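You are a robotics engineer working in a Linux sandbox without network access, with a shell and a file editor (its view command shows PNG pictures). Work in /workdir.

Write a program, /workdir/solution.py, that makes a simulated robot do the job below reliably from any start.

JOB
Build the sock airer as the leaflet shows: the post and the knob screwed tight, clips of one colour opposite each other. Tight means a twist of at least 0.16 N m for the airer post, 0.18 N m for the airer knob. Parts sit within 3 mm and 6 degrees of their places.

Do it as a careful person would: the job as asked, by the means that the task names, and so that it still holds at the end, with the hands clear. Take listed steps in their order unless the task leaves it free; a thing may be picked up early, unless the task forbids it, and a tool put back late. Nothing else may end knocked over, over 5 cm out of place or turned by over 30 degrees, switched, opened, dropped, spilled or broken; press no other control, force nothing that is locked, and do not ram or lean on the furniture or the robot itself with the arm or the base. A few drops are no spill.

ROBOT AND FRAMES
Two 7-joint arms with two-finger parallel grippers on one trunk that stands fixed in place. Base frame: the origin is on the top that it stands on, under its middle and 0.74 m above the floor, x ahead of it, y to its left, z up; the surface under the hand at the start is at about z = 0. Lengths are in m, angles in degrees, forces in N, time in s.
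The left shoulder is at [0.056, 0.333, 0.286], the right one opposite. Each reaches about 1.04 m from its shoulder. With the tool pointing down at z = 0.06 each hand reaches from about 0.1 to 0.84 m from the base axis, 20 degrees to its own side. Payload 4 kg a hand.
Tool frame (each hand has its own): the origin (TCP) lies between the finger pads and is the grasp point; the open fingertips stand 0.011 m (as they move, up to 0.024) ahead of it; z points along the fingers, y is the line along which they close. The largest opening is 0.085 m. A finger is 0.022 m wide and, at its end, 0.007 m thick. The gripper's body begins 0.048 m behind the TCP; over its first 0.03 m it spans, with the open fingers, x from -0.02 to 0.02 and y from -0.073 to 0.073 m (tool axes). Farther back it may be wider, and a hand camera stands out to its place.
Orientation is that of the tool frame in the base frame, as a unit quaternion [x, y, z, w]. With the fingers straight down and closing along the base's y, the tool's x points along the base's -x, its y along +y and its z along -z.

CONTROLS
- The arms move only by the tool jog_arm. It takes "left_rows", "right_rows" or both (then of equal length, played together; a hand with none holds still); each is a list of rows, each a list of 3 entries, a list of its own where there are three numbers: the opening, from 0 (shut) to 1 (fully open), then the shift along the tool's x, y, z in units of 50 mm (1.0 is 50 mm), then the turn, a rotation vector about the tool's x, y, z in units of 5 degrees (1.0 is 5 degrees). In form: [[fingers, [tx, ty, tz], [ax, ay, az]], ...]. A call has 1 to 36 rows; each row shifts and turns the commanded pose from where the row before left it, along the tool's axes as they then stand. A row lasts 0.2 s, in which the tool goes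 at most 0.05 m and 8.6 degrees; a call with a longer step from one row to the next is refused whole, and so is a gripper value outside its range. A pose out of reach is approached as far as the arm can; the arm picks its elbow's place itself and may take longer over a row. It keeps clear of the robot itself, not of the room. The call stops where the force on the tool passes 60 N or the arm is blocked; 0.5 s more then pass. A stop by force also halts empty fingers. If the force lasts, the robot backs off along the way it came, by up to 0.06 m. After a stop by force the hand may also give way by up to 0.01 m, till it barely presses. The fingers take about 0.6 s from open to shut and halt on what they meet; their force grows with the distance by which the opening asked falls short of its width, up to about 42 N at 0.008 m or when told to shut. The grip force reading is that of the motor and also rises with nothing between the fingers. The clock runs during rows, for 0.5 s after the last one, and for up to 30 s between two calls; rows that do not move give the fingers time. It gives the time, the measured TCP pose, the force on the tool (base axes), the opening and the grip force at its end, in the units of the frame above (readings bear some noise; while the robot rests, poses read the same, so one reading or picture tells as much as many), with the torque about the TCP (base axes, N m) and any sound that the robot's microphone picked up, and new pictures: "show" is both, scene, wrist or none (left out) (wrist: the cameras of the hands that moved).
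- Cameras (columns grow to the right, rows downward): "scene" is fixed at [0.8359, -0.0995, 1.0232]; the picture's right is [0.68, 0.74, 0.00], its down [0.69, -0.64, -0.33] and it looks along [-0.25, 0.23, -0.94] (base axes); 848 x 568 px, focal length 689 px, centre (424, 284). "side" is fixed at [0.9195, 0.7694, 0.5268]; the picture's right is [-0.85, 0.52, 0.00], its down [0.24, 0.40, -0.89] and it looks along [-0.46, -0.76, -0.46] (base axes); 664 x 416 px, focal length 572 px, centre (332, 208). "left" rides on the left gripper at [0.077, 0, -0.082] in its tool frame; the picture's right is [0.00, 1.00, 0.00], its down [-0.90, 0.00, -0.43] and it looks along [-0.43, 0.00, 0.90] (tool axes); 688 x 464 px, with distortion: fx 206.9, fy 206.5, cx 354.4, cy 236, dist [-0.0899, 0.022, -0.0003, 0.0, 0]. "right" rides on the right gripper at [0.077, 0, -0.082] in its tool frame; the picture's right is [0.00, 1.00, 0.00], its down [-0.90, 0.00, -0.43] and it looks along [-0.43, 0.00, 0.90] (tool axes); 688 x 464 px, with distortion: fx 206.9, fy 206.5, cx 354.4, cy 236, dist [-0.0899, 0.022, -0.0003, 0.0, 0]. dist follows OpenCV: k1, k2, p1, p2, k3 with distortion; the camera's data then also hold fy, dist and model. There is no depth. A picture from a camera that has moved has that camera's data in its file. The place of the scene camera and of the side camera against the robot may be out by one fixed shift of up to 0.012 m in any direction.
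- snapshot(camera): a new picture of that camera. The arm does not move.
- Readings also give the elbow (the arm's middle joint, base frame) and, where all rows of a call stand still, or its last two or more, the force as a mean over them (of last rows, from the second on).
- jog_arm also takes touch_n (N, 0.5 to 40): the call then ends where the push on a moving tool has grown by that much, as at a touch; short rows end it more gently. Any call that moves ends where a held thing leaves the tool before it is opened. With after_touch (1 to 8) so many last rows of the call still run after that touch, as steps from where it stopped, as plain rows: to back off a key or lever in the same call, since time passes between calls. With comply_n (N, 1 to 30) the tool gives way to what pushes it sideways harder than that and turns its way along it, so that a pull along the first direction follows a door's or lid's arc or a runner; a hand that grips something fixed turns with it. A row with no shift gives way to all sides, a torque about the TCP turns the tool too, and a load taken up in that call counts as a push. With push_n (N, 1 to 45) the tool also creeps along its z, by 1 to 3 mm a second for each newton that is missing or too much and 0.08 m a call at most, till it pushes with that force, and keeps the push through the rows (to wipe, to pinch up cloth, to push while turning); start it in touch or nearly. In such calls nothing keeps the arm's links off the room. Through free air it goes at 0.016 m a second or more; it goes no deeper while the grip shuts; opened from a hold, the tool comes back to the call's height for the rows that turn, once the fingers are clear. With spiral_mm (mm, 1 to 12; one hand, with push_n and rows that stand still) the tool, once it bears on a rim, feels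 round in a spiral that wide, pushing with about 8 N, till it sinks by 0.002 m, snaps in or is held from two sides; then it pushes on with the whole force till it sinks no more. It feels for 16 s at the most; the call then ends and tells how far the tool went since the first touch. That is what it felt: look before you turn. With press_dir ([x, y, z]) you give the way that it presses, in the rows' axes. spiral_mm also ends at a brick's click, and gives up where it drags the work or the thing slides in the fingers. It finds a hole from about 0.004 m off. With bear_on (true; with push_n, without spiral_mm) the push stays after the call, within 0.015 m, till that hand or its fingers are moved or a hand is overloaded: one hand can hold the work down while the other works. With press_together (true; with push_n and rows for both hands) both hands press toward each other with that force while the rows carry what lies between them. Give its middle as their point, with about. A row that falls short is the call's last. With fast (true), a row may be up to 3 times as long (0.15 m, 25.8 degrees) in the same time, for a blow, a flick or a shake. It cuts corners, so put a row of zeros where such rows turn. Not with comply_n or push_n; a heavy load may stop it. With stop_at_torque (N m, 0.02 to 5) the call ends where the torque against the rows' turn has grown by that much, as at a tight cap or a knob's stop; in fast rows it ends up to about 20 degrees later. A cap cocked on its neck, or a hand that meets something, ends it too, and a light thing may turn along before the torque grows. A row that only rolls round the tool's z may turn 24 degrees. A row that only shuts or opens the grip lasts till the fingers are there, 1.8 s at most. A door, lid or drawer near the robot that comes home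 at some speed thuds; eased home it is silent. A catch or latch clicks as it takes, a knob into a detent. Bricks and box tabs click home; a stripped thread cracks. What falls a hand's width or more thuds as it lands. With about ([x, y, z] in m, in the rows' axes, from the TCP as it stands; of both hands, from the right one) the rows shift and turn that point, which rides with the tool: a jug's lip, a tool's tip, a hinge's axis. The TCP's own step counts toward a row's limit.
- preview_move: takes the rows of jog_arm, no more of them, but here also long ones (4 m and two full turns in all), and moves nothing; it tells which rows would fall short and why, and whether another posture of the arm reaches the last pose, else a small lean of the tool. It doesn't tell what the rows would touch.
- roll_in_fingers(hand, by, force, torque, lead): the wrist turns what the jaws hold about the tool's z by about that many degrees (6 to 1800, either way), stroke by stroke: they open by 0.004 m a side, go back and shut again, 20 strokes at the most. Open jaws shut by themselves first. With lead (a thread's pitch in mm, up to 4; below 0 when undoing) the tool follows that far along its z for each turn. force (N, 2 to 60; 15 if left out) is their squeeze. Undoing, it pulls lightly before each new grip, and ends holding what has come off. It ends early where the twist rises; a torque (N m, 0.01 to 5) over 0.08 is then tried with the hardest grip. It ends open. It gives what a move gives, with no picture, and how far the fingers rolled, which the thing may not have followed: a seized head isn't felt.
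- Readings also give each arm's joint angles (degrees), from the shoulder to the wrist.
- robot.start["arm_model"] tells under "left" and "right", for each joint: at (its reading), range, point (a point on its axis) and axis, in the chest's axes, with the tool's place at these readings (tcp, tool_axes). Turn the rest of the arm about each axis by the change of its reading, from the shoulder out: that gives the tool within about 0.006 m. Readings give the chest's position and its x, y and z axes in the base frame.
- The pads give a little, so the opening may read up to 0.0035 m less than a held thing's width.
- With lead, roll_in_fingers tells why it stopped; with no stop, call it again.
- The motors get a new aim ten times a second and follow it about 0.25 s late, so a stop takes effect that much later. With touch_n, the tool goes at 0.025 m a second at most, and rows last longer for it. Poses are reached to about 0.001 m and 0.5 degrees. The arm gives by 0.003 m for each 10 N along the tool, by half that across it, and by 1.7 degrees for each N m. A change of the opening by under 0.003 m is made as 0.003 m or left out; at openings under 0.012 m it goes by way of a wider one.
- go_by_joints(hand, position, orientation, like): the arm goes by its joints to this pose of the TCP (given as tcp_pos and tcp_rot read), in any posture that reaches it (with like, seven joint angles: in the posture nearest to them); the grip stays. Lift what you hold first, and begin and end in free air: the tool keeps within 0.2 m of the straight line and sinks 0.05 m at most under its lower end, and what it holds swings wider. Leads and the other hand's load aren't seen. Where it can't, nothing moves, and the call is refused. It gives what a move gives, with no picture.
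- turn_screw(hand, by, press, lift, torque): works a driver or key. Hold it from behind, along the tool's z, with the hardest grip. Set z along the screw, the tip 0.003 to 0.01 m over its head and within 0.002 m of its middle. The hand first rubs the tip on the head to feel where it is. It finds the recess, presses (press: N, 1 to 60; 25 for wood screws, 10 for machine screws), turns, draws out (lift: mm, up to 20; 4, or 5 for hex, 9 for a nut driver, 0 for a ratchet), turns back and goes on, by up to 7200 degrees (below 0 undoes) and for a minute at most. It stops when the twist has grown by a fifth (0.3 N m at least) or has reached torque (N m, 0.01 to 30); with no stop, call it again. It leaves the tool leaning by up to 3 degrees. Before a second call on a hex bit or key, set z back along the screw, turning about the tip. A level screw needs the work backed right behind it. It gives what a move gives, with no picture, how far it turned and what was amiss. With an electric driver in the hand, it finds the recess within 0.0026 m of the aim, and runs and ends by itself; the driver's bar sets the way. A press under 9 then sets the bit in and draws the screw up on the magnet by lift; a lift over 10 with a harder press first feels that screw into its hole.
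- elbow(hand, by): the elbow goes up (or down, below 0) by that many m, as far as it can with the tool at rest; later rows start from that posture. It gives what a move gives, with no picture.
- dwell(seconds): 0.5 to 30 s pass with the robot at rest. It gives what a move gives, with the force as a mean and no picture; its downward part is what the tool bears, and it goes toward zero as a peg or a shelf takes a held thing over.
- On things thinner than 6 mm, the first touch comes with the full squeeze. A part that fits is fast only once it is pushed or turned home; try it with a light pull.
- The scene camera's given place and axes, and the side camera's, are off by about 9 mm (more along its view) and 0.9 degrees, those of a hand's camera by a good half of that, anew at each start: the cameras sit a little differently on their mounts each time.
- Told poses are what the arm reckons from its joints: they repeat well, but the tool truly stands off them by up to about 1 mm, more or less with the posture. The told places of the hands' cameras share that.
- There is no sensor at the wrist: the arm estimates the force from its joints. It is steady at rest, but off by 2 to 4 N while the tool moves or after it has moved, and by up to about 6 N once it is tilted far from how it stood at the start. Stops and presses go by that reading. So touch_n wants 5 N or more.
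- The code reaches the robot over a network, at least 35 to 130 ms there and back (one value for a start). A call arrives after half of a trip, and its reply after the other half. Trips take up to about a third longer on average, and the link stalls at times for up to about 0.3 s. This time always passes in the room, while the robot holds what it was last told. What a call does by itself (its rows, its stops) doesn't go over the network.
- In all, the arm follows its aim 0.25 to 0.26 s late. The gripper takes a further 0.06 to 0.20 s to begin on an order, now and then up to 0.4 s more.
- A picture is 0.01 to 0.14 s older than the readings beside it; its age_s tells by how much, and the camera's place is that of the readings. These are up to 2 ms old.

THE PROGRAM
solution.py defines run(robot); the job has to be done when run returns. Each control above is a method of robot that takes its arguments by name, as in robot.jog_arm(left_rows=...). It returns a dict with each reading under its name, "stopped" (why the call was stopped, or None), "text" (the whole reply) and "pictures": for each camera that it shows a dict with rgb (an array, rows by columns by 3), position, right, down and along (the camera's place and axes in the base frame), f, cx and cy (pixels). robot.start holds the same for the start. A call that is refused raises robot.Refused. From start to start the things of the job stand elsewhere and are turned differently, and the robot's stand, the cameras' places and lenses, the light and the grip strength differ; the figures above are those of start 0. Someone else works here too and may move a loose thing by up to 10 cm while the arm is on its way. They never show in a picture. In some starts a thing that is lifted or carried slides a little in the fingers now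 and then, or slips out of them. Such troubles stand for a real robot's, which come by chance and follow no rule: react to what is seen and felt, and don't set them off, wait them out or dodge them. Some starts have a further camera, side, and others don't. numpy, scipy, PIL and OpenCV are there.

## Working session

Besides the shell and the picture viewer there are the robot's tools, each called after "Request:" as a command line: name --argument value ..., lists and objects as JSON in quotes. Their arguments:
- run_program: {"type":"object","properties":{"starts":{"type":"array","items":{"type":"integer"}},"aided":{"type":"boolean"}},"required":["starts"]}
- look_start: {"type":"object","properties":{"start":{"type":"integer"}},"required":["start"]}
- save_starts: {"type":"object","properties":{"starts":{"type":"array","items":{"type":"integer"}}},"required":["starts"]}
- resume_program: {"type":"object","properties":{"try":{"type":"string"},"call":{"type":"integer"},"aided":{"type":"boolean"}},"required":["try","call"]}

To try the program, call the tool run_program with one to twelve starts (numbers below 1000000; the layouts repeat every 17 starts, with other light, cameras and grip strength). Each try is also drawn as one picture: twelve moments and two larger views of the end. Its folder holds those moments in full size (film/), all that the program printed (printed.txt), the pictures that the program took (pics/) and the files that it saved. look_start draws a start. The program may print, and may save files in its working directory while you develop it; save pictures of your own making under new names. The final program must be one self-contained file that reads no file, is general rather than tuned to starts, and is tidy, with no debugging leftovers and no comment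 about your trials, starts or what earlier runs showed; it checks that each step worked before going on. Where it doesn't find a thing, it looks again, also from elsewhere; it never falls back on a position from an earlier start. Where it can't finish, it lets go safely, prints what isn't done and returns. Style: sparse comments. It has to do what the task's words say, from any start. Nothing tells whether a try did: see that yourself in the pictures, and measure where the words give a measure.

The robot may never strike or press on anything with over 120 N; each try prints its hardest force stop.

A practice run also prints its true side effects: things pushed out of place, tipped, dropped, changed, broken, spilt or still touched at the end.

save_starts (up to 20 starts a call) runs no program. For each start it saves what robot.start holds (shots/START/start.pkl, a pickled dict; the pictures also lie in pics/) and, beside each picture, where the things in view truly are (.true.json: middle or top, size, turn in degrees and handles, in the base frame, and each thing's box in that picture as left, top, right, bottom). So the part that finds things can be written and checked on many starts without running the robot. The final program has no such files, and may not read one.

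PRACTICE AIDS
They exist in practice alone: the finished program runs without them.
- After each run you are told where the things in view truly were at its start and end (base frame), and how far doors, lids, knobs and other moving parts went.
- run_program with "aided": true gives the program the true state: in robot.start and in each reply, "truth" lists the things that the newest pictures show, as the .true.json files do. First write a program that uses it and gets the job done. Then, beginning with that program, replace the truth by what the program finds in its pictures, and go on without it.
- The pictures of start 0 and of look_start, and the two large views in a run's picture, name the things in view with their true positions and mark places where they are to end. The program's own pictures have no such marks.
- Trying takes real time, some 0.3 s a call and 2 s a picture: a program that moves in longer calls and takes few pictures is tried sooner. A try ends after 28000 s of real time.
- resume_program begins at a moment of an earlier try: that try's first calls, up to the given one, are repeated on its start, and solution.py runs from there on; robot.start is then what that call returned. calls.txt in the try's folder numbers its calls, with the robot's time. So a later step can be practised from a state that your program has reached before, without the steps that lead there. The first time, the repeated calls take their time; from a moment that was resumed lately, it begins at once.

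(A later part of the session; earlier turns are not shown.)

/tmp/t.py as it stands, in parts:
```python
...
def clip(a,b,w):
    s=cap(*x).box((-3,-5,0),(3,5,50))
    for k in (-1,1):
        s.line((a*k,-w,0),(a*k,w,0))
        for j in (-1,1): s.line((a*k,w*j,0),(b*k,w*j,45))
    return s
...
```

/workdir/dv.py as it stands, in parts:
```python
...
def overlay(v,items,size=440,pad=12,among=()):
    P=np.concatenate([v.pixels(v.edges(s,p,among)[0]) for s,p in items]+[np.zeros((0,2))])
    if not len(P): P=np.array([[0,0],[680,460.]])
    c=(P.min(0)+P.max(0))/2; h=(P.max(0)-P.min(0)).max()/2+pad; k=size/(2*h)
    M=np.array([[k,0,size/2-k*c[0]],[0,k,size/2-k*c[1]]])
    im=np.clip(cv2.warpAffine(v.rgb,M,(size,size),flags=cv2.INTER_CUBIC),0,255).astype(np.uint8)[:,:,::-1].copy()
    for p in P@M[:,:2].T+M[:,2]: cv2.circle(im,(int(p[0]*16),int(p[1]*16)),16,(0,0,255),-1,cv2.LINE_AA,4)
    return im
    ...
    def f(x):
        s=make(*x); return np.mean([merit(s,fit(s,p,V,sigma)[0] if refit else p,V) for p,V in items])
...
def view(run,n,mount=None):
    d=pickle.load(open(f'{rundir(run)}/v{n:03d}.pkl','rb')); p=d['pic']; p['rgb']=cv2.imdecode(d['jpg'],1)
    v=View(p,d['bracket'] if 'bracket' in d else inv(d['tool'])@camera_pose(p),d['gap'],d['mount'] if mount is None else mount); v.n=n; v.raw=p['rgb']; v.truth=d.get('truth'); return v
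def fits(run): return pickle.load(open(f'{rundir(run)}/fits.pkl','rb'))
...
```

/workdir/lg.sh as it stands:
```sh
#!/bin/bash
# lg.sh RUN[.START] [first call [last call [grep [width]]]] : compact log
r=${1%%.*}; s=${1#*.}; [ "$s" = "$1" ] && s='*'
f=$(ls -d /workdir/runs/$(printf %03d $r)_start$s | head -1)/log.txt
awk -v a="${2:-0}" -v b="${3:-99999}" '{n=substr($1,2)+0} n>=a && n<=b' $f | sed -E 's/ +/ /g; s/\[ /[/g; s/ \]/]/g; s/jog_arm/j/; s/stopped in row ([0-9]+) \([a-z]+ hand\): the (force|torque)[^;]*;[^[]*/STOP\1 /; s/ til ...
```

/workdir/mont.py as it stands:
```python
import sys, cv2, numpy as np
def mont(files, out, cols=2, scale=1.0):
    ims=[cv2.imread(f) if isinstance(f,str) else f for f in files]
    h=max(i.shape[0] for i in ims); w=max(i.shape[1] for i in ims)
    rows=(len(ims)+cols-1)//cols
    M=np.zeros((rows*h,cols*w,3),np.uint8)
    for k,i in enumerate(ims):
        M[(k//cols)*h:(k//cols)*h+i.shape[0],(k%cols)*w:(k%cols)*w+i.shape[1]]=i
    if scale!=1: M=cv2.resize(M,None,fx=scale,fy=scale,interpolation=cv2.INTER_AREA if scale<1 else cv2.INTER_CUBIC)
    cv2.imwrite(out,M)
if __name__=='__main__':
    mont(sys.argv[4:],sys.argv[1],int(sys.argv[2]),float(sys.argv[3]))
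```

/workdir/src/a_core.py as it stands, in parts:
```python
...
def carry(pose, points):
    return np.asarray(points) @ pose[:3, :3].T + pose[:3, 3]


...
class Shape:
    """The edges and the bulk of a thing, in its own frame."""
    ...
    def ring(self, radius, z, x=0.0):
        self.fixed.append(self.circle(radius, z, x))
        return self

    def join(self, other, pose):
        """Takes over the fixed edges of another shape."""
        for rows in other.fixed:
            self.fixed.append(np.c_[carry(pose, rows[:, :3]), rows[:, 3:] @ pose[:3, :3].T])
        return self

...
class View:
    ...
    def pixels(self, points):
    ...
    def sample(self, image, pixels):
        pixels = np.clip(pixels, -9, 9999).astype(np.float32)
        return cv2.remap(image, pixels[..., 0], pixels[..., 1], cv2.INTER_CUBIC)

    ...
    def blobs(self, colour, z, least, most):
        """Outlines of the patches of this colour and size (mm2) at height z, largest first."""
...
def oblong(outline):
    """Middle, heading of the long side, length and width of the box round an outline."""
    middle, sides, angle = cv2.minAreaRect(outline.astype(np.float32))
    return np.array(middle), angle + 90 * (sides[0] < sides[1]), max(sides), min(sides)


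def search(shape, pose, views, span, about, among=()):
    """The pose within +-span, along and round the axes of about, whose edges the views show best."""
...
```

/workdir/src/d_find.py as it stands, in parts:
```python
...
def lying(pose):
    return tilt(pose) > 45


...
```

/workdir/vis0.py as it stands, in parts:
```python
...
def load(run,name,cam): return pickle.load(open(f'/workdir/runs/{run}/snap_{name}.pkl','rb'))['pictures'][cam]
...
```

```bash
cd /workdir; ./lg.sh 32.28 40 66 . 170; python3 - <<'EOF'
from dv import *
ims=[]
for run,n in (('32.18',103),('32.30',111),('32.25',101),('32.19',99),('32.21',97),('32.32',102)):
    v=view(run,n); p=[f for f in fits(run) if f[1]==[n]][0][2]
    ims.append(overlay(v,[(Shape().ring(115,160),p)],420,5))
    for k in range(4):
        c=carry(p@ARM_SEATS[k],(EYE,0,40)); px=v.sample(v.rgb,v.pixels(c[None,None]))
        print(run,k,cv2.cvtColor(px,cv2.COLOR_RGB2HSV)[0,0],[(round(norm(oblong(b)[0]-c[:2])),round(cv2.contourArea(b.astype(np.float32)))) for b in v.blobs(('blue','orange')[k%2],160,50,5000)])
mont(ims,'view/a.png',3)
EOF
```

```text
[40 t50 p10] j r 2 [465.4 -310.8 106.8] F [-0.5, -1.5, 1.2] Tz -0.15 w 36.90 q [32 33 42 112 -31 46 -77] 
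[41 t51 p10] j r 2 [465.4 -310.6 110.] F [0.7, -1.4, -0.3] Tz -0.24 w 36.90 q [32 33 43 112 -30 47 -77] 
[42 t55 p10] j r 15 [432.1 -361.8 108.7] F [-0.1, -0.3, 1.8] Tz -0.12 w 36.90 q [38 24 52 143 -106 18 -82] 
[43 t57 p10] j r 3 [432.4 -362. 59.4] F [-0.7, -1.3, 0.5] Tz 0.00 w 36.90 q [32 36 46 145 -131 28 -59] 
[44 t59 p10] j r 10 {'touch_n': 7} [432.5 -362.2 31.6] F [-0.3, -0.9, 2.3] Tz -0.02 w 36.90 q [7 36 12 145 -174 26 -16] 
[45 t60 p10] j r 2 [432.5 -362.3 31.8] F [-0.2, -1.0, 2.9] Tz 0.00 w 29.60 q [7 36 12 145 -174 26 -16] 
[46 t62 p10] j r 5 [432.4 -362. 57.3] F [-0.2, -0.2, 0.8] Tz -0.03 w 29.60 q [9 30 15 144 -170 19 -20] 
[47 t64 p10] j r 5 [432.5 -362.3 199.9] F [-0.3, -1.0, 0.4] Tz -0.03 w 29.60 q [-2 3 0 132 -168 -20 -20] 
[48 t72 p10] j r 36 [530.8 -224. 201.1] F [0.9, -0.8, 1.2] Tz -0.02 w 29.60 q [-57 50 -84 125 -93 -27 138] 
[49 t74 p10] j r 12 [539.1 -211. 200.8] F [1.2, -1.3, 2.7] Tz 0.06 w 29.60 q [-54 90 -112 116 -97 -62 176] 
[50 t75 p10] j r 5 [539.4 -212. 200.2] F [0.8, -1.2, 1.8] Tz 0.02 w 29.60 q [-55 88 -110 116 -98 -58 136] 
[51 t78 p10] j r 15 [547.3 -199.4 200.6] F [2.4, -1.1, 1.8] Tz 0.15 w 29.60 q [-27 116 -156 103 -89 -107 176] 
[52 t79 p10] j r 5 [547.6 -200. 199.9] F [1.5, -0.8, 1.1] Tz -0.05 w 29.60 q [-39 109 -136 103 -98 -89 138] 
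[53 t80 p10] j r 3 [547.4 -199.6 243.1] F [1.2, -2.5, 1.2] Tz -0.01 w 29.60 q [-38 104 -138 100 -102 -90 135] 
[54 t80 p10] NOTE TROUBLE go_by_joints was refused: it found no way there; nothing moved
[57 t85 p10] j r 18 [552.2 -189.9 243.8] F [1.9, -1.9, 2.6] Tz -0.10 w 29.60 q [-18 109 -165 90 -92 -118 176] 
[58 t87 p10] j r 5 [551.9 -191.3 243.7] F [1.6, -0.5, 1.5] Tz 0.00 w 29.60 q [-30 104 -144 89 -104 -100 139] 
[59 t90 p10] j r 19 [554.2 -186.4 243.7] F [1.6, -1.1, 1.0] Tz -0.13 w 29.60 q [-18 106 -161 84 -94 -117 175] 
[60 t91 p10] j r 5 [554.9 -187.1 243.2] F [1.1, -2.2, 0.7] Tz -0.17 w 29.60 q [-30 100 -139 83 -108 -100 140] 
[61 t92 p10] j r 2 [554.5 -188.1 242.9] F [1.3, -1.6, 0.5] Tz 0.04 w 29.60 q [-31 99 -137 83 -109 -99 141] 
[62 t92 p10] NOTE TROUBLE go_by_joints was refused: it found no way there; nothing moved
[65 t98 p10] j r 20 [554.8 -183.7 244.3] F [0.7, -2.4, 1.5] Tz -0.21 w 29.60 q [-18 104 -157 82 -95 -117 175] 
[66 t99 p10] j r 5 [554.8 -183.9 243.8] F [1.8, -1.2, 1.9] Tz -0.04 w 29.60 q [-30 97 -135 82 -110 -100 140] 
32.18 0 [213.38   0.49 207.12] [(3, 520), (202, 516)]
32.18 1 [ 31.67   0.51 197.32] [(2, 513)]
32.18 2 [214.49   0.61 177.71] [(204, 520), (5, 516)]
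32.18 3 [0. 0. 0.] [(206, 513)]
32.30 0 [0. 0. 0.] [(202, 528), (9, 284)]
32.30 1 [ 30.47   0.56 211.26] [(1, 595), (202, 532)]
32.30 2 [213.9    0.64 167.54] [(5, 528), (198, 284)]
32.30 3 [ 28.02   0.64 188.53] [(206, 595), (5, 532)]
32.25 0 [232.24   0.29 199.33] [(201, 452), (10, 89)]
32.25 1 [ 20.94   0.77 248.  ] [(103, 2122), (4, 691), (196, 387), (108, 52)]
32.25 2 [220.3    0.55 181.38] [(5, 452), (196, 89)]
32.25 3 [ 20.24   0.74 271.79] [(103, 2122), (205, 691), (11, 387), (215, 52)]
32.19 0 [214.75   0.55 217.2 ] [(4, 516), (203, 508)]
32.19 1 [ 28.98   0.59 232.53] [(2, 594)]
32.19 2 [214.03   0.61 184.  ] [(203, 516), (4, 508)]
32.19 3 [0. 0. 0.] [(206, 594)]
32.21 0 [214.02   0.39 205.88] [(201, 539), (3, 379)]
32.21 1 [ 30.88   0.61 205.82] [(1, 586)]
32.21 2 [212.83   0.63 199.26] [(6, 539), (203, 379)]
32.21 3 [0. 0. 0.] [(206, 586)]
32.32 0 [216.75   0.42 212.44] [(4, 480), (193, 152)]
32.32 1 [ 31.64   0.63 207.22] [(3, 557), (201, 548)]
32.32 2 [0. 0. 0.] [(203, 480), (15, 152)]
32.32 3 [ 30.51   0.62 206.66] [(204, 557), (6, 548)]
```

View /workdir/view/a.png

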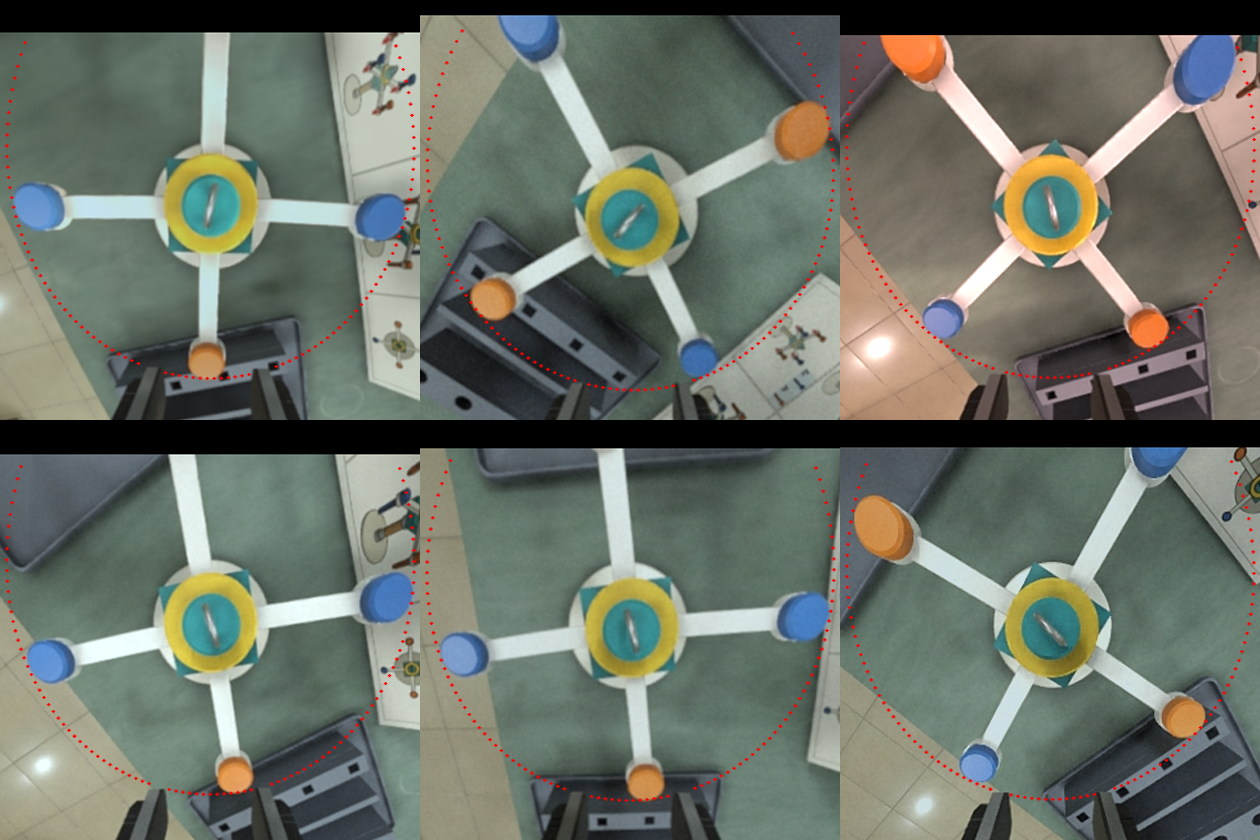

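```bash
cd /workdir; ./lg.sh 32.20 100 132 . 170 | grep -v "^\[1[2][0-9].* j "; echo; ./lg.sh 32.32 95 120 . 170 | grep -v "^\[1[1][0-9].* j "
```

```text
[100 t233 p19] fit POST [19] 0.84 [467.85 -15.43 28.69] tilt 0.54 hd -0.01 d [-1.5 -0.56 0.69 0.54 0.02 -0.01]
[100 t233 p19] STEP 3 setting the hub
[101 t234 p19] j r 3 [468.3 -14.3 235.5] F [-1.2, -0.2, -0.3] Tz -0.18 w 46.10 q [40 31 4 78 -2 71 -13] 
[102 t237 p19] j r 8 [471.5 -268.1 234.8] F [-1.4, -0.1, 0.6] Tz -0.07 w 46.10 q [20 19 16 98 -6 64 -18] 
[104 t238 p20] fit HUB [20] 1.00 [467.27 -287.44 3.51] hd 26.38 d [-2.38 -1.89 -0.49 0. 0. 26.38]
[105 t240 p20] j r 7 [413.5 -312.9 235.6] F [0.8, -0.6, 0.9] Tz -0.10 w 46.10 q [11 11 10 109 -2 61 26] 
[106 t242 p20] j r 5 [412.6 -314. 92.1] F [-1.4, -0.7, 0.9] Tz -0.17 w 46.10 q [10 26 9 122 -7 33 31] 
[108 t243 p21] fit HUB [21] 1.00 [467.3 -288. 3.91] hd 26.53 d [-0.22 -0.52 0.4 0. 0. 0.15]
[109 t244 p21] j r 2 [412.8 -314. 92.4] F [-1.5, -0.7, 0.9] Tz -0.18 w 64.80 q [10 26 9 122 -7 33 31] 
[110 t245 p21] j r 3 [466.1 -286.6 91.8] F [-0.4, 0.7, 0.0] Tz 0.05 w 64.80 q [13 31 9 112 -7 38 27] 
[111 t246 p21] j r 2 [466. -287. 53.9] F [-2.1, -0.2, -0.1] Tz 0.06 w 64.80 q [12 35 8 113 -8 32 28] 
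[112 t248 p21] j r 10 {'touch_n': 7} [466.9 -286.7 41.2] F [-1.5, -1.0, 3.1] Tz -0.08 w 65.30 q [12 37 8 114 -8 30 28] STOP8 
[113 t249 p21] j r 3 [465.9 -287.1 80.] F [-0.3, -0.6, -0.2] Tz 0.04 w 64.80 q [12 32 8 112 -7 36 28] 
[114 t250 p21] j r 2 [465.9 -287.1 79.7] F [-0.3, -0.7, -0.1] Tz 0.03 w 64.80 q [12 32 8 112 -7 36 27] 
[115 t253 p21] j r 12 [467.9 -287.1 79.3] F [-0.8, -1.1, 1.2] Tz -0.16 w 64.80 q [28 35 32 112 -28 41 -42] 
[116 t254 p21] j r 2 [467.2 -286.5 54.] F [-1.3, 0.3, -0.3] Tz 0.02 w 64.80 q [27 38 31 114 -32 37 -39] 
[117 t257 p21] j r 10 {'touch_n': 7} [467.2 -287. 26.2] F [0.4, -0.8, -0.3] Tz 0.16 w 64.80 q [25 41 28 114 -35 33 -36] 
[118 t258 p21] j r 2 [468.3 -286.9 27.8] F [0.8, -0.5, 3.4] Tz 0.03 w 0.00 q [25 41 28 114 -35 33 -37] 
[118 t258 p21] NOTE TROUBLE the fingers did not close on the part
[126 t267 p22] fit HUB [22] 1.00 [505.99 -333.74 3.52] hd 28.06 d [-1.69 -1.88 -0.48 0. 0. 28.06]
[130 t273 p23] fit HUB [23] 0.99 [506.29 -334.15 3.91] hd 27.98 d [0.08 -0.5 0.4 0. 0. -0.07]
[131 t275 p23] j r 2 [453. -361.5 91.5] F [-0.9, 0.8, 0.8] Tz -0.02 w 65.60 q [10 30 20 115 -16 38 48] 
[132 t276 p23] j r 3 [505.3 -332.8 91.] F [-1.8, -0.3, 0.9] Tz -0.09 w 65.60 q [13 35 19 105 -16 43 43] 

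[95 t233 p17] j r 3 [441.3 116.6 235.4] F [0.7, 0.6, 0.2] Tz 0.21 w 46.50 q [46 42 -7 59 5 79 2] 
[96 t236 p17] j r 12 [473.6 -291.2 235.6] F [0.6, 0.4, -0.4] Tz -0.01 w 46.50 q [9 18 5 98 -2 63 12] 
[98 t238 p18] fit HUB [18] 1.00 [400.5 -159.9 3.79] hd -10.84 d [-4.91 0.33 -0.21 0. 0. -10.84]
[99 t240 p18] j r 7 [343.2 -149.4 235.5] F [-0.4, 1.8, -1.4] Tz -0.11 w 46.50 q [33 9 0 111 0 60 -43] 
[100 t242 p18] j r 5 [343.4 -149.5 91.5] F [0.3, -1.1, 0.3] Tz -0.08 w 46.50 q [32 24 0 124 -1 32 -42] 
[102 t243 p19] fit HUB [19] 1.00 [400.28 -159.97 3.89] hd -10.76 d [-0.2 -0.11 0.1 0. 0. 0.08]
[103 t245 p19] j r 2 [343.4 -149.5 91.7] F [0.3, -1.0, 0.2] Tz -0.07 w 65.70 q [32 24 0 124 -1 32 -42] 
[104 t246 p19] j r 3 [401.9 -160.7 91.9] F [-1.0, 0.6, -0.5] Tz 0.18 w 65.70 q [27 28 1 116 0 35 -37] 
[105 t247 p19] j r 2 [402. -160.8 54.6] F [-0.8, 0.4, 0.3] Tz 0.10 w 65.70 q [27 33 1 118 0 29 -36] 
[106 t250 p19] j r 10 {'touch_n': 7} [401.9 -160.9 26.4] F [-0.2, 0.3, 0.1] Tz 0.08 w 65.70 q [27 37 1 119 0 24 -36] 
[107 t251 p19] j r 2 [402.3 -160.8 28.] F [-0.2, 0.5, 3.2] Tz 0.16 w 0.00 q [26 36 0 119 0 24 -36] 
[107 t251 p19] NOTE TROUBLE the fingers did not close on the part
[115 t261 p20] fit HUB [20] 1.00 [469.33 -194.77 3.9] hd -11.90 d [-2.48 0.2 -0.1 0. 0. -11.9]
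[120 t267 p21] fit HUB [21] 1.00 [469.02 -195. 4.01] hd -11.85 d [-0.26 -0.29 0.11 0. 0. 0.05]
```

```bash
cd /workdir; python3 - <<'EOF'
from dv import *
ims=[]
for run,n in (('32.25',1),('32.25',2),('32.25',30),('32.25',43),('32.25',68),('32.25',101)):
    v=view(run,n); ims.append(cv2.resize(np.hstack([v.raw,np.clip(v.rgb,0,255).astype(np.uint8)])[:,:,::-1],None,fx=.48,fy=.48,interpolation=cv2.INTER_AREA))
    print(n,(v.rgb.sum((0,1))/v.raw.sum((0,1))))
mont(ims,'view/a.png',2)
EOF
```

```text
1 [1.23 1.35 1.41]
2 [1.19 1.3  1.35]
30 [1.49 1.42 1.48]
43 [1.25 1.28 1.36]
68 [1.26 1.38 1.44]
101 [1.27 1.22 1.33]
```

View /workdir/view/a.png

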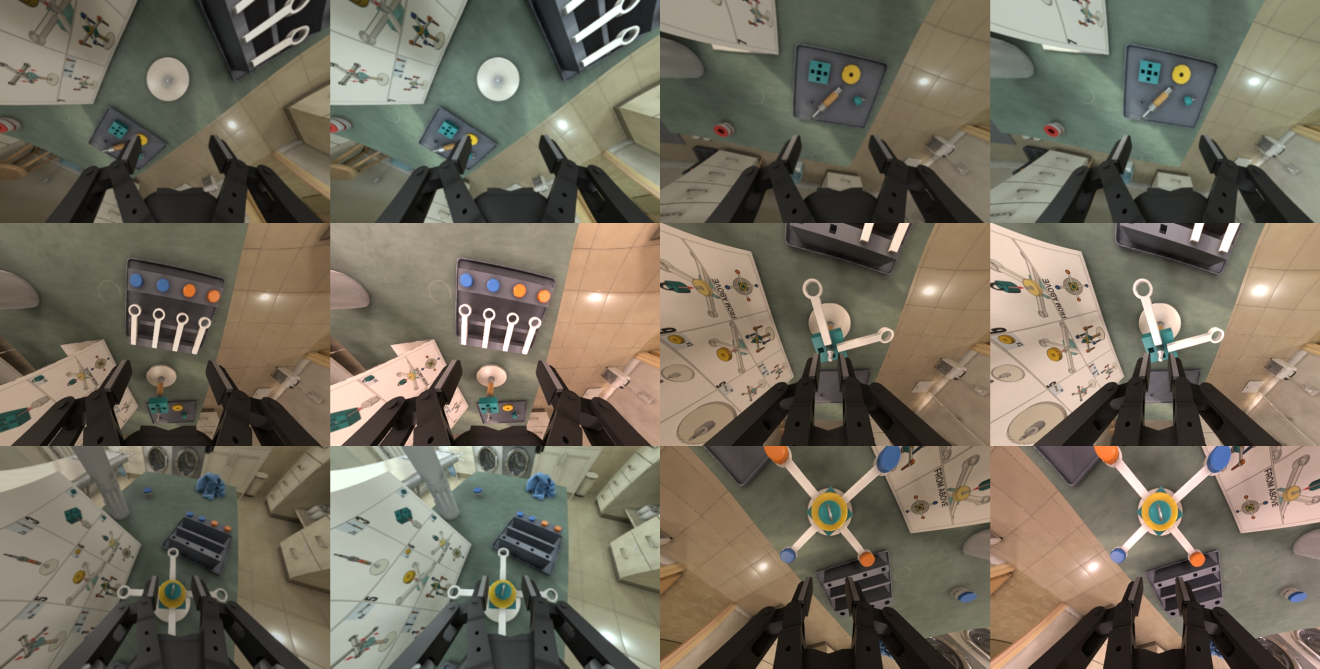

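```bash
cd /workdir; ./lg.sh 32.30 335 400 'fit|NOTE|STOP|left the|STEP|thud' 170; ./lg.sh 32.30 360 375 ' j |go_by' 170; echo; ./lg.sh 32.30 478 525 'fit|NOTE|STOP|left the|STEP|thud' 170
```

```text
[338 t604 p62] fit DISC [62] 0.97 [525.16 -93.56 149.73] tilt 0.17 hd 0.51 d [0.35 0.16 1.03 -0.03 0.17 -0.]
[338 t604 p62] STEP 10 setting the knob
[342 t608 p63] fit KNOB [63] 0.38 [598.56 -426. 4.] hd 0.00 d [-2.19 -1.25 0. 0. 0. 0.]
[342 t608 p63] fit KNOB [63] 0.43 [589.85 -429.53 19.01] tilt 90.00 hd -6.57 d [-0.01 -4.78 -0.9 6.57 0. -0.]
[342 t608 p63] fit KNOB [63] 0.40 [597.19 -434.33 19.01] tilt 90.00 hd 41.47 d [-0.01 -4.26 0.7 3.53 0. -0.]
[342 t608 p63] fit KNOB [63] 0.52 [606.96 -439.15 19.02] tilt 90.00 hd 103.37 d [-0.02 -6.21 -4.4 -13.37 0. 0.]
[342 t608 p63] fit KNOB [63] 0.47 [608.46 -438.13 18.99] tilt 90.00 hd 126.43 d [0.01 4.01 -4.91 8.57 0. -0.]
[342 t608 p63] fit KNOB [63] 0.39 [607.22 -421.85 18.98] tilt 90.00 hd -160.90 d [0.02 -2.9 3.53 -19.1 0. 0.]
[342 t608 p63] fit KNOB [63] 0.40 [608.02 -422.9 19.02] tilt 90.00 hd -128.20 d [-0.02 3.84 3.55 -6.8 0. 0.]
[342 t608 p63] fit KNOB [63] 0.46 [601.25 -418.02 19.02] tilt 90.00 hd -92.48 d [-0.02 0.5 3.27 2.48 0. -0.]
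[342 t608 p63] fit KNOB [63] 0.52 [593.07 -417.14 19.] tilt 90.00 hd -54.76 d [0. -0.05 -0.81 9.76 0. -0.]
[342 t608 p63] fit KNOB [63] 0.36 [555.72 -11.32 -0.04] hd 0.00 d [-4.72 -4.26 -0.04 0. 0. 0.]
[342 t608 p63] fit KNOB [63] 0.63 [543.7 0.32 15.07] tilt 90.00 hd 8.32 d [-0.07 7.38 -6.73 -8.32 0. 0.]
[342 t608 p63] fit KNOB [63] 0.51 [543.02 -7.96 15.] tilt 90.00 hd 5.89 d [-0. 11.68 -2.95 39.11 0. -0.]
[342 t608 p63] fit KNOB [63] 0.47 [555.92 -24.11 15.] tilt 90.00 hd 87.53 d [0. 4.52 -7.05 2.47 0. -0.]
[342 t608 p63] fit KNOB [63] 0.60 [563.99 -11.51 14.99] tilt 90.00 hd 164.79 d [0.01 0.63 4.34 -29.79 0. 0.]
[342 t608 p63] fit KNOB [63] 0.70 [562.09 1.96 15.06] tilt 90.00 hd 178.01 d [-0.06 -9.02 8.34 1.99 0. -0.]
[342 t608 p63] fit KNOB [63] 0.63 [562.4 -10.45 14.99] tilt 90.00 hd 177.60 d [0.01 3.79 11.01 47.4 0. -0.]
[342 t608 p63] fit KNOB [63] 0.37 [556.34 -6.23 14.94] tilt 90.00 hd -95.74 d [0.06 -4.09 9.17 5.74 0. -0.]
[342 t608 p63] fit KNOB [63] 0.55 [544.05 -5.97 14.99] tilt 90.00 hd -15.64 d [0.01 -10.82 -2.36 -29.36 0. 0.]
[347 t615 p64] NOTE TROUBLE the knob is not where it was
[354 t625 p65] fit KNOB [65] 0.37 [598.77 -425.61 4.02] hd 0.00 d [-1.98 -0.86 0.02 0. 0. 0.]
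[354 t625 p65] fit KNOB [65] 0.48 [589.77 -429.83 19.03] tilt 90.00 hd -7.86 d [-0.03 -5.08 -0.98 7.86 0. -0.]
[354 t625 p65] fit KNOB [65] 0.38 [591.2 -427.85 19.] tilt 90.00 hd 23.80 d [-0. 4.56 1.06 21.2 0. -0.]
[354 t625 p65] fit KNOB [65] 0.43 [595.66 -436.64 18.99] tilt 90.00 hd 75.88 d [0.01 5.09 -1.89 14.12 0. -0.]
[354 t625 p65] fit KNOB [65] 0.44 [608.7 -436.92 19.] tilt 90.00 hd 130.89 d [0. 2.99 -4.22 4.11 0. -0.]
[354 t625 p65] fit KNOB [65] 0.40 [607.94 -422.89 18.99] tilt 90.00 hd -168.19 d [0.01 -1.86 2.81 -11.81 0. 0.]
[354 t625 p65] fit KNOB [65] 0.39 [607.23 -417.74 19.03] tilt 90.00 hd -117.44 d [-0.03 -0.37 0.45 -17.56 0. 0.]
[354 t625 p65] fit KNOB [65] 0.33 [602.36 -418.07 19.] tilt 90.00 hd -96.04 d [0. 1.61 3.32 6.04 0. -0.]
[354 t625 p65] fit KNOB [65] 0.41 [591.88 -417.47 18.97] tilt 90.00 hd -51.57 d [0.03 -1.13 -1.42 6.57 0. -0.]
[354 t625 p65] fit KNOB [65] 0.43 [552.83 -11.1 -0.06] hd 0.00 d [-5.65 -6.96 -0.06 0. 0. 0.]
[354 t625 p65] fit KNOB [65] 0.71 [545.79 3.39 15.04] tilt 90.00 hd -6.18 d [-0.04 7.53 -2.7 6.18 0. -0.]
[354 t625 p65] fit KNOB [65] 0.62 [541.93 -1.29 15.04] tilt 90.00 hd 13.19 d [-0.04 13.72 0.3 31.81 0. -0.]
[354 t625 p65] fit KNOB [65] 0.34 [552.96 -20.33 14.96] tilt 90.00 hd 89.11 d [0.04 5.52 -6.19 0.89 0. -0.]
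[354 t625 p65] fit KNOB [65] 0.55 [561.71 -9.73 14.98] tilt 90.00 hd 161.56 d [0.02 1.67 3.76 -26.56 0. 0.]
[354 t625 p65] fit KNOB [65] 0.73 [571.56 1.76 15.05] tilt 90.00 hd 175.67 d [-0.05 -5.9 -3.08 4.33 0. -0.]
[354 t625 p65] fit KNOB [65] 0.34 [562.99 5.71 15.04] tilt 90.00 hd -156.49 d [-0.04 -3.78 -0.14 21.49 0. -0.]
[354 t625 p65] fit KNOB [65] 0.46 [555.5 15.29 15.09] tilt 90.00 hd -98.29 d [-0.09 -2.98 -9.43 8.29 0. -0.]
[354 t625 p65] fit KNOB [65] 0.48 [542.14 -3.56 14.98] tilt 90.00 hd -17.92 d [0.02 -11.15 -1.97 -27.08 0. 0.]
[359 t632 p66] NOTE TROUBLE the knob is not where it was
[366 t642 p67] fit KNOB [67] 0.38 [599.11 -425.74 4.] hd 0.00 d [-1.64 -0.99 0. 0. 0. 0.]
[366 t642 p67] fit KNOB [67] 0.55 [590.42 -430.52 19.03] tilt 90.00 hd -8.05 d [-0.03 -5.77 -0.33 8.05 0. -0.]
[366 t642 p67] fit KNOB [67] 0.48 [597.25 -434.99 19.01] tilt 90.00 hd 43.93 d [-0.01 -4.77 0.29 1.07 0. -0.]
[366 t642 p67] fit KNOB [67] 0.51 [595.54 -436.77 18.98] tilt 90.00 hd 76.12 d [0.02 5.21 -2.02 13.88 0. -0.]
[366 t642 p67] fit KNOB [67] 0.49 [608.14 -437.95 18.99] tilt 90.00 hd 128.15 d [0.01 4.11 -4.56 6.85 0. -0.]
[366 t642 p67] fit KNOB [67] 0.35 [606.82 -422.08 18.99] tilt 90.00 hd -160.03 d [0.01 -2.67 3.93 -19.97 0. 0.]
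[366 t642 p67] fit KNOB [67] 0.42 [608.5 -418.55 19.02] tilt 90.00 hd -120.30 d [-0.02 1.1 0.13 -14.7 0. 0.]
[366 t642 p67] fit KNOB [67] 0.32 [603.68 -418.24 19.01] tilt 90.00 hd -99.95 d [-0.01 2.93 3.49 9.95 0. -0.]
[366 t642 p67] fit KNOB [67] 0.47 [592.23 -417.35 18.99] tilt 90.00 hd -51.29 d [0.01 -0.79 -1.26 6.29 0. -0.]
[366 t642 p67] fit KNOB [67] 0.39 [554.82 -9.09 0.02] hd 0.00 d [-4.68 -2.84 0.02 0. 0. 0.]
[366 t642 p67] fit KNOB [67] 0.49 [543.53 4.18 15.1] tilt 90.00 hd 15.96 d [-0.1 10.43 -5.97 -15.96 0. 0.]
[366 t642 p67] fit KNOB [67] 0.44 [545.09 -17.79 14.97] tilt 90.00 hd 23.34 d [0.03 2.03 -8.35 21.66 0. -0.]
[366 t642 p67] fit KNOB [67] 0.61 [554.5 -24.29 14.98] tilt 90.00 hd 88.97 d [0.02 5. -8.04 1.03 0. -0.]
[366 t642 p67] fit KNOB [67] 0.75 [559.99 -10.28 14.97] tilt 90.00 hd 177.71 d [0.03 2.5 6.8 -42.71 0. 0.]
[366 t642 p67] fit KNOB [67] 0.72 [560.48 0.08 15.04] tilt 90.00 hd 178.17 d [-0.04 -6.33 9.02 1.83 0. -0.]
[366 t642 p67] fit KNOB [67] 0.42 [563.79 -10.57 14.95] tilt 90.00 hd -153.40 d [0.05 6.09 10.03 18.4 0. -0.]
[366 t642 p67] fit KNOB [67] 0.45 [555.12 -5.09 14.96] tilt 90.00 hd -98.56 d [0.04 -4.38 8.84 8.56 0. -0.]
[366 t642 p67] fit KNOB [67] 0.56 [542.09 -6.27 14.98] tilt 90.00 hd -15.14 d [0.02 -12.32 -2.3 -29.86 0. 0.]
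[369 t649 p67] j r 2 [503.2 31.8 69.9] F [-0.4, -0.9, 4.9] Tz 0.08 w 69.50 q [41 49 4 76 -4 55 -81] stopped in row 2 (right hand): the held thing left the tool; the comma
[369 t649 p67] NOTE TROUBLE the right hand was stopped: stopped in row 2 (right hand): the held thing left the tool; the commanded pose is now the measured one
[376 t658 p68] fit KNOB [68] 0.60 [600.32 -428.15 3.94] hd 0.00 d [0.32 -3.4 -0.06 0. 0. 0.]
[376 t658 p68] fit KNOB [68] 0.39 [589.96 -424.42 19.] tilt 90.00 hd 0.08 d [-0. 0.33 -0.04 -0.08 0. 0.]
[376 t658 p68] fit KNOB [68] 0.42 [592.73 -429.96 19.] tilt 90.00 hd 44.75 d [-0. 1.46 1.18 0.25 0. -0.]
[376 t658 p68] fit KNOB [68] 0.40 [601.46 -434.56 19.02] tilt 90.00 hd 88.77 d [-0.02 -1.46 0.19 1.23 0. -0.]
[376 t658 p68] fit KNOB [68] 0.39 [604.4 -432.52 18.98] tilt 90.00 hd 130.36 d [0.02 2.38 1.4 4.64 0. -0.]
[376 t658 p68] fit KNOB [68] 0.36 [608.92 -423.39 18.99] tilt 90.00 hd -172.11 d [0.01 -1.36 1.08 -7.89 0. 0.]
[376 t658 p68] fit KNOB [68] 0.51 [604.95 -415.32 19.] tilt 90.00 hd -122.55 d [0. -3.17 -0.16 -12.45 0. 0.]
[376 t658 p68] fit KNOB [68] 0.45 [598.49 -414.86 18.98] tilt 90.00 hd -80.07 d [0.02 -1.51 0.11 -9.93 0. 0.]
[376 t658 p68] fit KNOB [68] 0.49 [591.34 -421.88 19.01] tilt 90.00 hd -35.81 d [-0.01 -4.1 1.84 -9.19 0. 0.]
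[380 t663 p69] fit KNOB [69] 0.56 [600.14 -428.37 3.99] hd 0.00 d [-1.36 -1.37 -0.01 0. 0. 0.]
[380 t663 p69] fit KNOB [69] 0.41 [591.93 -428.11 19.02] tilt 90.00 hd 1.73 d [-0.02 -1.11 0.43 -1.73 0. 0.]
[380 t663 p69] fit KNOB [69] 0.50 [593.39 -434.09 18.99] tilt 90.00 hd 41.20 d [0.01 0.72 -0.74 3.8 0. -0.]
[380 t663 p69] fit KNOB [69] 0.27 [600.9 -437.35 19.01] tilt 90.00 hd 93.97 d [-0.01 0.6 -0.35 -3.97 0. 0.]
[380 t663 p69] fit KNOB [69] 0.42 [607.81 -437.75 18.95] tilt 90.00 hd 127.36 d [0.05 3.14 -2.07 7.64 0. -0.]
[380 t663 p69] fit KNOB [69] 0.46 [606.91 -427.98 19.02] tilt 90.00 hd 179.34 d [-0.02 0.98 4.59 0.66 0. -0.]
[380 t663 p69] fit KNOB [69] 0.38 [604.39 -423.06 18.98] tilt 90.00 hd -128.80 d [0.02 -0.75 5.17 -6.2 0. 0.]
[380 t663 p69] fit KNOB [69] 0.36 [600.25 -421.11 18.99] tilt 90.00 hd -90.19 d [0.01 -1.25 4.11 0.19 0. -0.]
[380 t663 p69] fit KNOB [69] 0.42 [594.5 -422.58 19.02] tilt 90.00 hd -43.95 d [-0.02 -1.83 1.92 -1.05 0. 0.]
[391 t679 p70] fit KNOB [70] 0.60 [486.55 -26.28 194.79] tilt 0.24 hd 29.94 d [0.41 0.1 -0.15 0.13 -0.05 -0.01]
[391 t679 p70] fit KNOB [70] 0.62 [486.1 -25.4 193.73] tilt 0.67 hd 29.94 d [0.47 1.09 -1.21 0.58 -0.09 -0.01]
[391 t679 p70] fit DISC [70] 0.93 [524.47 -93.61 149.76] hd -0.29 d [-0.34 0.11 1.06 0. 0. 0.]
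[395 t686 p71] fit KNOB [71] 0.64 [524.81 -93.36 176.93] tilt 0.27 hd 29.93 d [0.04 0.28 -0.53 0.03 0.08 0.]
[395 t686 p71] fit KNOB [71] 0.75 [524.29 -92.34 175.94] tilt 1.08 hd 29.92 d [0.1 1.42 -1.51 0.89 0. -0.]
[395 t686 p71] fit DISC [71] 0.97 [524.7 -93.72 149.47] hd -0.29 d [0.23 -0.11 0.77 0. 0. 0.]
[395 t686 p71] fit DISC [70, 71] 0.91 [524.49 -93.66 149.57] hd -0.29 d [-0.21 0.05 0.87 0. 0. 0.]
[395 t686 p71] NOTE off [0.49 1.25 -1.06 1.07 0.09 -0.14]
[398 t688 p72] fit KNOB [72] 0.72 [525.24 -93.8 177.04] tilt 0.60 hd 29.90 d [0.09 -0.14 0.33 0.04 -0.25 -0.]
[398 t688 p72] fit KNOB [72] 0.69 [525.43 -94.26 177.53] tilt 0.68 hd 29.90 d [0.03 -0.63 0.81 -0.23 -0.15 0.]
[398 t688 p72] fit DISC [72] 0.92 [524.73 -93.54 149.11] hd -0.29 d [0.24 0.12 0.41 0. 0. 0.]
[398 t688 p72] fit DISC [70, 72] 0.92 [524.51 -93.62 149.61] hd -0.29 d [-0.22 -0.08 0.91 0. 0. 0.]
[398 t688 p72] NOTE off [0.54 -0.52 0.04 -0.22 -0.57 -0.17]
[362 t637 p66] j r 4 [505.3 33.1 95.7] F [-0.4, -1.2, -1.0] Tz -0.12 w 67.50 q [40 47 2 74 -2 59 -68] 
[363 t638 p66] j r 5 [505.2 32.6 235.2] F [0.1, -1.0, 0.3] Tz -0.18 w 67.50 q [41 40 3 62 -2 79 -68] 
[364 t641 p66] j r 9 [491.2 -247.3 235.4] F [0.4, 0.3, -0.6] Tz -0.09 w 67.50 q [20 22 13 94 -5 66 -66] 
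[367 t645 p67] j r 9 [505.1 33. 234.4] F [-0.9, -0.5, 0.2] Tz -0.16 w 67.50 q [42 40 6 63 -4 78 -82] 
[368 t647 p67] j r 6 [508.9 34.6 79.7] F [0.5, 1.6, 11.5] Tz 0.03 w 71.90 q [41 48 4 76 -4 55 -82] 
[369 t649 p67] j r 2 [503.2 31.8 69.9] F [-0.4, -0.9, 4.9] Tz 0.08 w 69.50 q [41 49 4 76 -4 55 -81] stopped in row 2 (right hand): the held thing left the tool; the comma
[372 t652 p67] j r 4 [503.4 32.6 93.6] F [0.0, 0.3, -0.5] Tz -0.18 w 67.50 q [41 47 4 75 -4 58 -81] 
[373 t654 p67] j r 5 [503.7 32.8 234.3] F [1.4, -1.2, 0.1] Tz -0.04 w 67.50 q [42 40 5 63 -4 78 -82] 
[374 t656 p67] j r 9 [502.3 -243.1 234.1] F [1.2, -0.6, 0.4] Tz -0.04 w 67.50 q [21 23 15 92 -6 66 -80] 

[481 t908 p85] fit CAP [85] 0.89 [584.19 188.08 8.1] hd 0.00 d [-0.81 -4.42 0.1 0. 0. 0.]
[481 t908 p85] fit CAP [85] 0.89 [527.72 183.93 7.76] hd 0.00 d [-1.78 -5.57 -0.24 0. 0. 0.]
[485 t914 p86] fit CAP [86] 1.00 [584.08 188.88 8.15] hd 0.00 d [-0.12 0.8 0.05 0. 0. 0.]
[496 t928 p87] fit CLIP [87] 0.88 [559.32 80.06 219.22] tilt 0.17 hd 86.13 d [-0.12 -0.2 0.44 0.08 0.09 -0.06]
[496 t928 p87] fit CROSS [87] 0.85 [523.11 -94.1 -0.39] hd -17.75 d [0.12 0.34 -0.39 0. 0. -0.07]
[501 t936 p88] fit CLIP [88] 0.80 [554.44 4.03 152.97] tilt 0.15 hd 85.59 d [-0.03 0.12 0.38 0.05 -0.06 -0.05]
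[501 t936 p88] fit CLIP [88] 0.84 [554.3 2.68 154.97] tilt 0.23 hd 85.65 d [-1.39 0.16 2.38 -0.02 -0.24 0.01]
[501 t936 p88] fit CROSS [88] 0.77 [523.19 -94.12 -0.27] hd -17.80 d [0.08 0. -0.27 0. 0. -0.05]
[501 t936 p88] fit CROSS [87, 88] 0.80 [523.1 -94.19 -0.59] hd -17.78 d [-0.06 -0.09 -0.59 0. 0. 0.01]
[501 t936 p88] NOTE off [0.43 0.1 0.14 0.15 -0.03 -0.34]
[507 t956 p89] fit CLIP [89] 0.72 [553.37 3.6 83.33] tilt 0.84 hd 86.07 d [0.05 0.82 0.25 0.63 -0.23 -0.03]
[507 t956 p89] fit CLIP [89] 0.80 [553.35 2.85 85.16] tilt 1.04 hd 86.09 d [-0.7 0.8 2.08 0.52 -0.74 -0.01]
[507 t956 p89] NOTE depth 3.33 [-0.19 -2.03] 1.04
[509 t958 p90] fit CLIP [90] 0.86 [552.71 2.87 85.22] tilt 1.42 hd 86.09 d [-0.01 0.62 0.05 0.47 -0.03 0.]
[509 t958 p90] NOTE depth 3.38 [-0.11 -2.1] 1.42
[510 t961 p90] NOTE TROUBLE the part does not go in
[516 t967 p91] fit CLIP [91] 0.87 [560.39 80.24 217.44] tilt 1.34 hd 86.01 d [-0.38 -1.34 -0.29 -0.97 0.41 0.01]
[516 t967 p91] fit CROSS [91] 0.82 [523.14 -94.14 -0.6] hd -17.75 d [0.02 0.05 -0.6 0. 0. 0.03]
[521 t975 p92] fit CLIP [92] 0.84 [555.34 2.86 152.93] tilt 0.30 hd 86.13 d [-0.11 -0.01 0.17 -0.09 0.06 0.04]
[521 t975 p92] fit CLIP [92] 0.83 [555.33 2.5 153.54] tilt 0.37 hd 86.14 d [-0.46 -0.02 0.78 -0.15 -0.04 0.05]
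[521 t975 p92] fit CROSS [92] 0.77 [523.21 -94.55 -0.49] hd -17.79 d [0.19 -0.37 -0.49 0. 0. -0.04]
[521 t975 p92] fit CROSS [91, 92] 0.76 [523.17 -94.32 -0.95] hd -17.73 d [-0.11 0.2 -0.95 0. 0. 0.06]
[521 t975 p92] NOTE off [-0.57 -0.89 0.1 -0.3 -0.02 0.13]
```

```bash
cd /workdir; cat > tru.py <<'EOF'
# tru.py RUN.START name-regex [first last]: prints the true place of things in the saved views whenever it changes
import sys,pickle,glob,re,numpy as np
r,_,s=sys.argv[1].partition('.'); d=glob.glob(f'/workdir/runs/{int(r):03d}_start{s or "*"}')[0]; last={}
for f in sorted(glob.glob(d+'/v*.pkl')):
    n=int(f[-7:-4])
    if len(sys.argv)>3 and not int(sys.argv[3])<=n<=int(sys.argv[4]): continue
    t=pickle.load(open(f,'rb')).get('truth') or []
    if isinstance(t,dict): t=t['things']
    for x in t:
        if 'centre' in x and re.search(sys.argv[2],x['name']):
            k=(x['name'],tuple(x['centre']),x.get('yaw'))
            if k not in last: print(n,x['name'],x['centre'],x.get('yaw'),x.get('size'))
            last[k]=1
EOF
python3 tru.py 32.30 'arm tray|knob' | head -30; python3 dv.py 32.30 63 64 -64 66 -66 67
```

```text
1 airer knob [0.6, -0.428, 0.023] 98.0 [0.03, 0.03, 0.039]
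1 airer arm tray [0.532, 0.166, 0.037] 99.0 [0.228, 0.268, 0.074]
11 airer knob [0.601, -0.428, 0.023] 98.0 [0.03, 0.03, 0.039]
39 airer arm tray [0.532, 0.167, 0.037] 99.0 [0.228, 0.268, 0.074]
64 airer arm tray [0.522, 0.148, 0.037] 98.0 [0.228, 0.268, 0.074]
66 airer arm tray [0.513, 0.129, 0.037] 98.0 [0.228, 0.268, 0.074]
70 airer knob [0.488, -0.026, 0.215] 129.0 [0.03, 0.03, 0.039]
70 airer arm tray [0.504, 0.123, 0.037] 94.0 [0.228, 0.268, 0.074]
71 airer knob [0.526, -0.094, 0.197] 129.0 [0.03, 0.03, 0.039]
72 airer knob [0.526, -0.095, 0.198] 129.0 [0.03, 0.03, 0.039]
73 airer knob [0.526, -0.094, 0.181] 130.0 [0.03, 0.03, 0.039]
74 airer knob [0.525, -0.094, 0.181] 130.0 [0.03, 0.03, 0.039]
76 airer knob [0.525, -0.094, 0.177] 135.0 [0.03, 0.03, 0.039]
77 airer knob [0.523, -0.095, 0.177] 93.0 [0.03, 0.03, 0.039]
93 airer knob [0.523, -0.094, 0.177] 93.0 [0.03, 0.03, 0.039]
```

View /workdir/view/a.png

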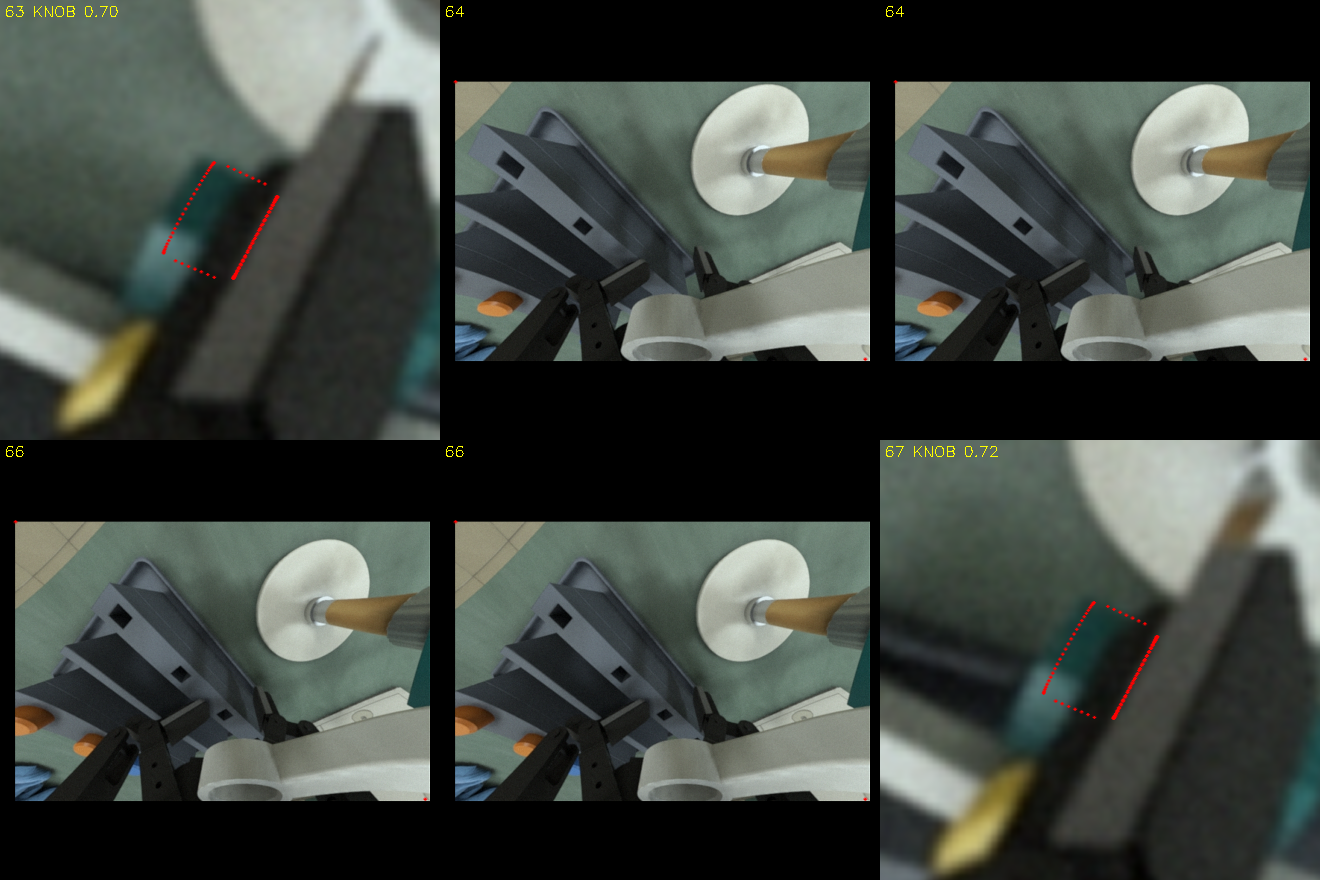

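```bash
cd /workdir
python3 - <<'EOF'
from dv import *
ims=[]
for run in ('32.18','32.20','32.30','32.25','32.19','32.21','32.32','27'):
    F=[f for f in fits(run) if f[0]=='KNOB' and f[2][2,3]<30]
    n=max(f[1][0] for f in F); F=sorted([f for f in F if f[1]==[n]],key=lambda f:-f[3]); v=view(run,n)
    im=overlay(v,[(KNOB,F[0][2])],330,22); cv2.putText(im,f'{run} {n} '+' '.join(f'{"L" if lying(f[2]) else "U"}{f[3]:.2f}' for f in F[:3]),(4,16),0,.5,(0,255,255),1); ims.append(im)
mont(ims,'view/a.png',4)
EOF
```

```text
(no output)
```

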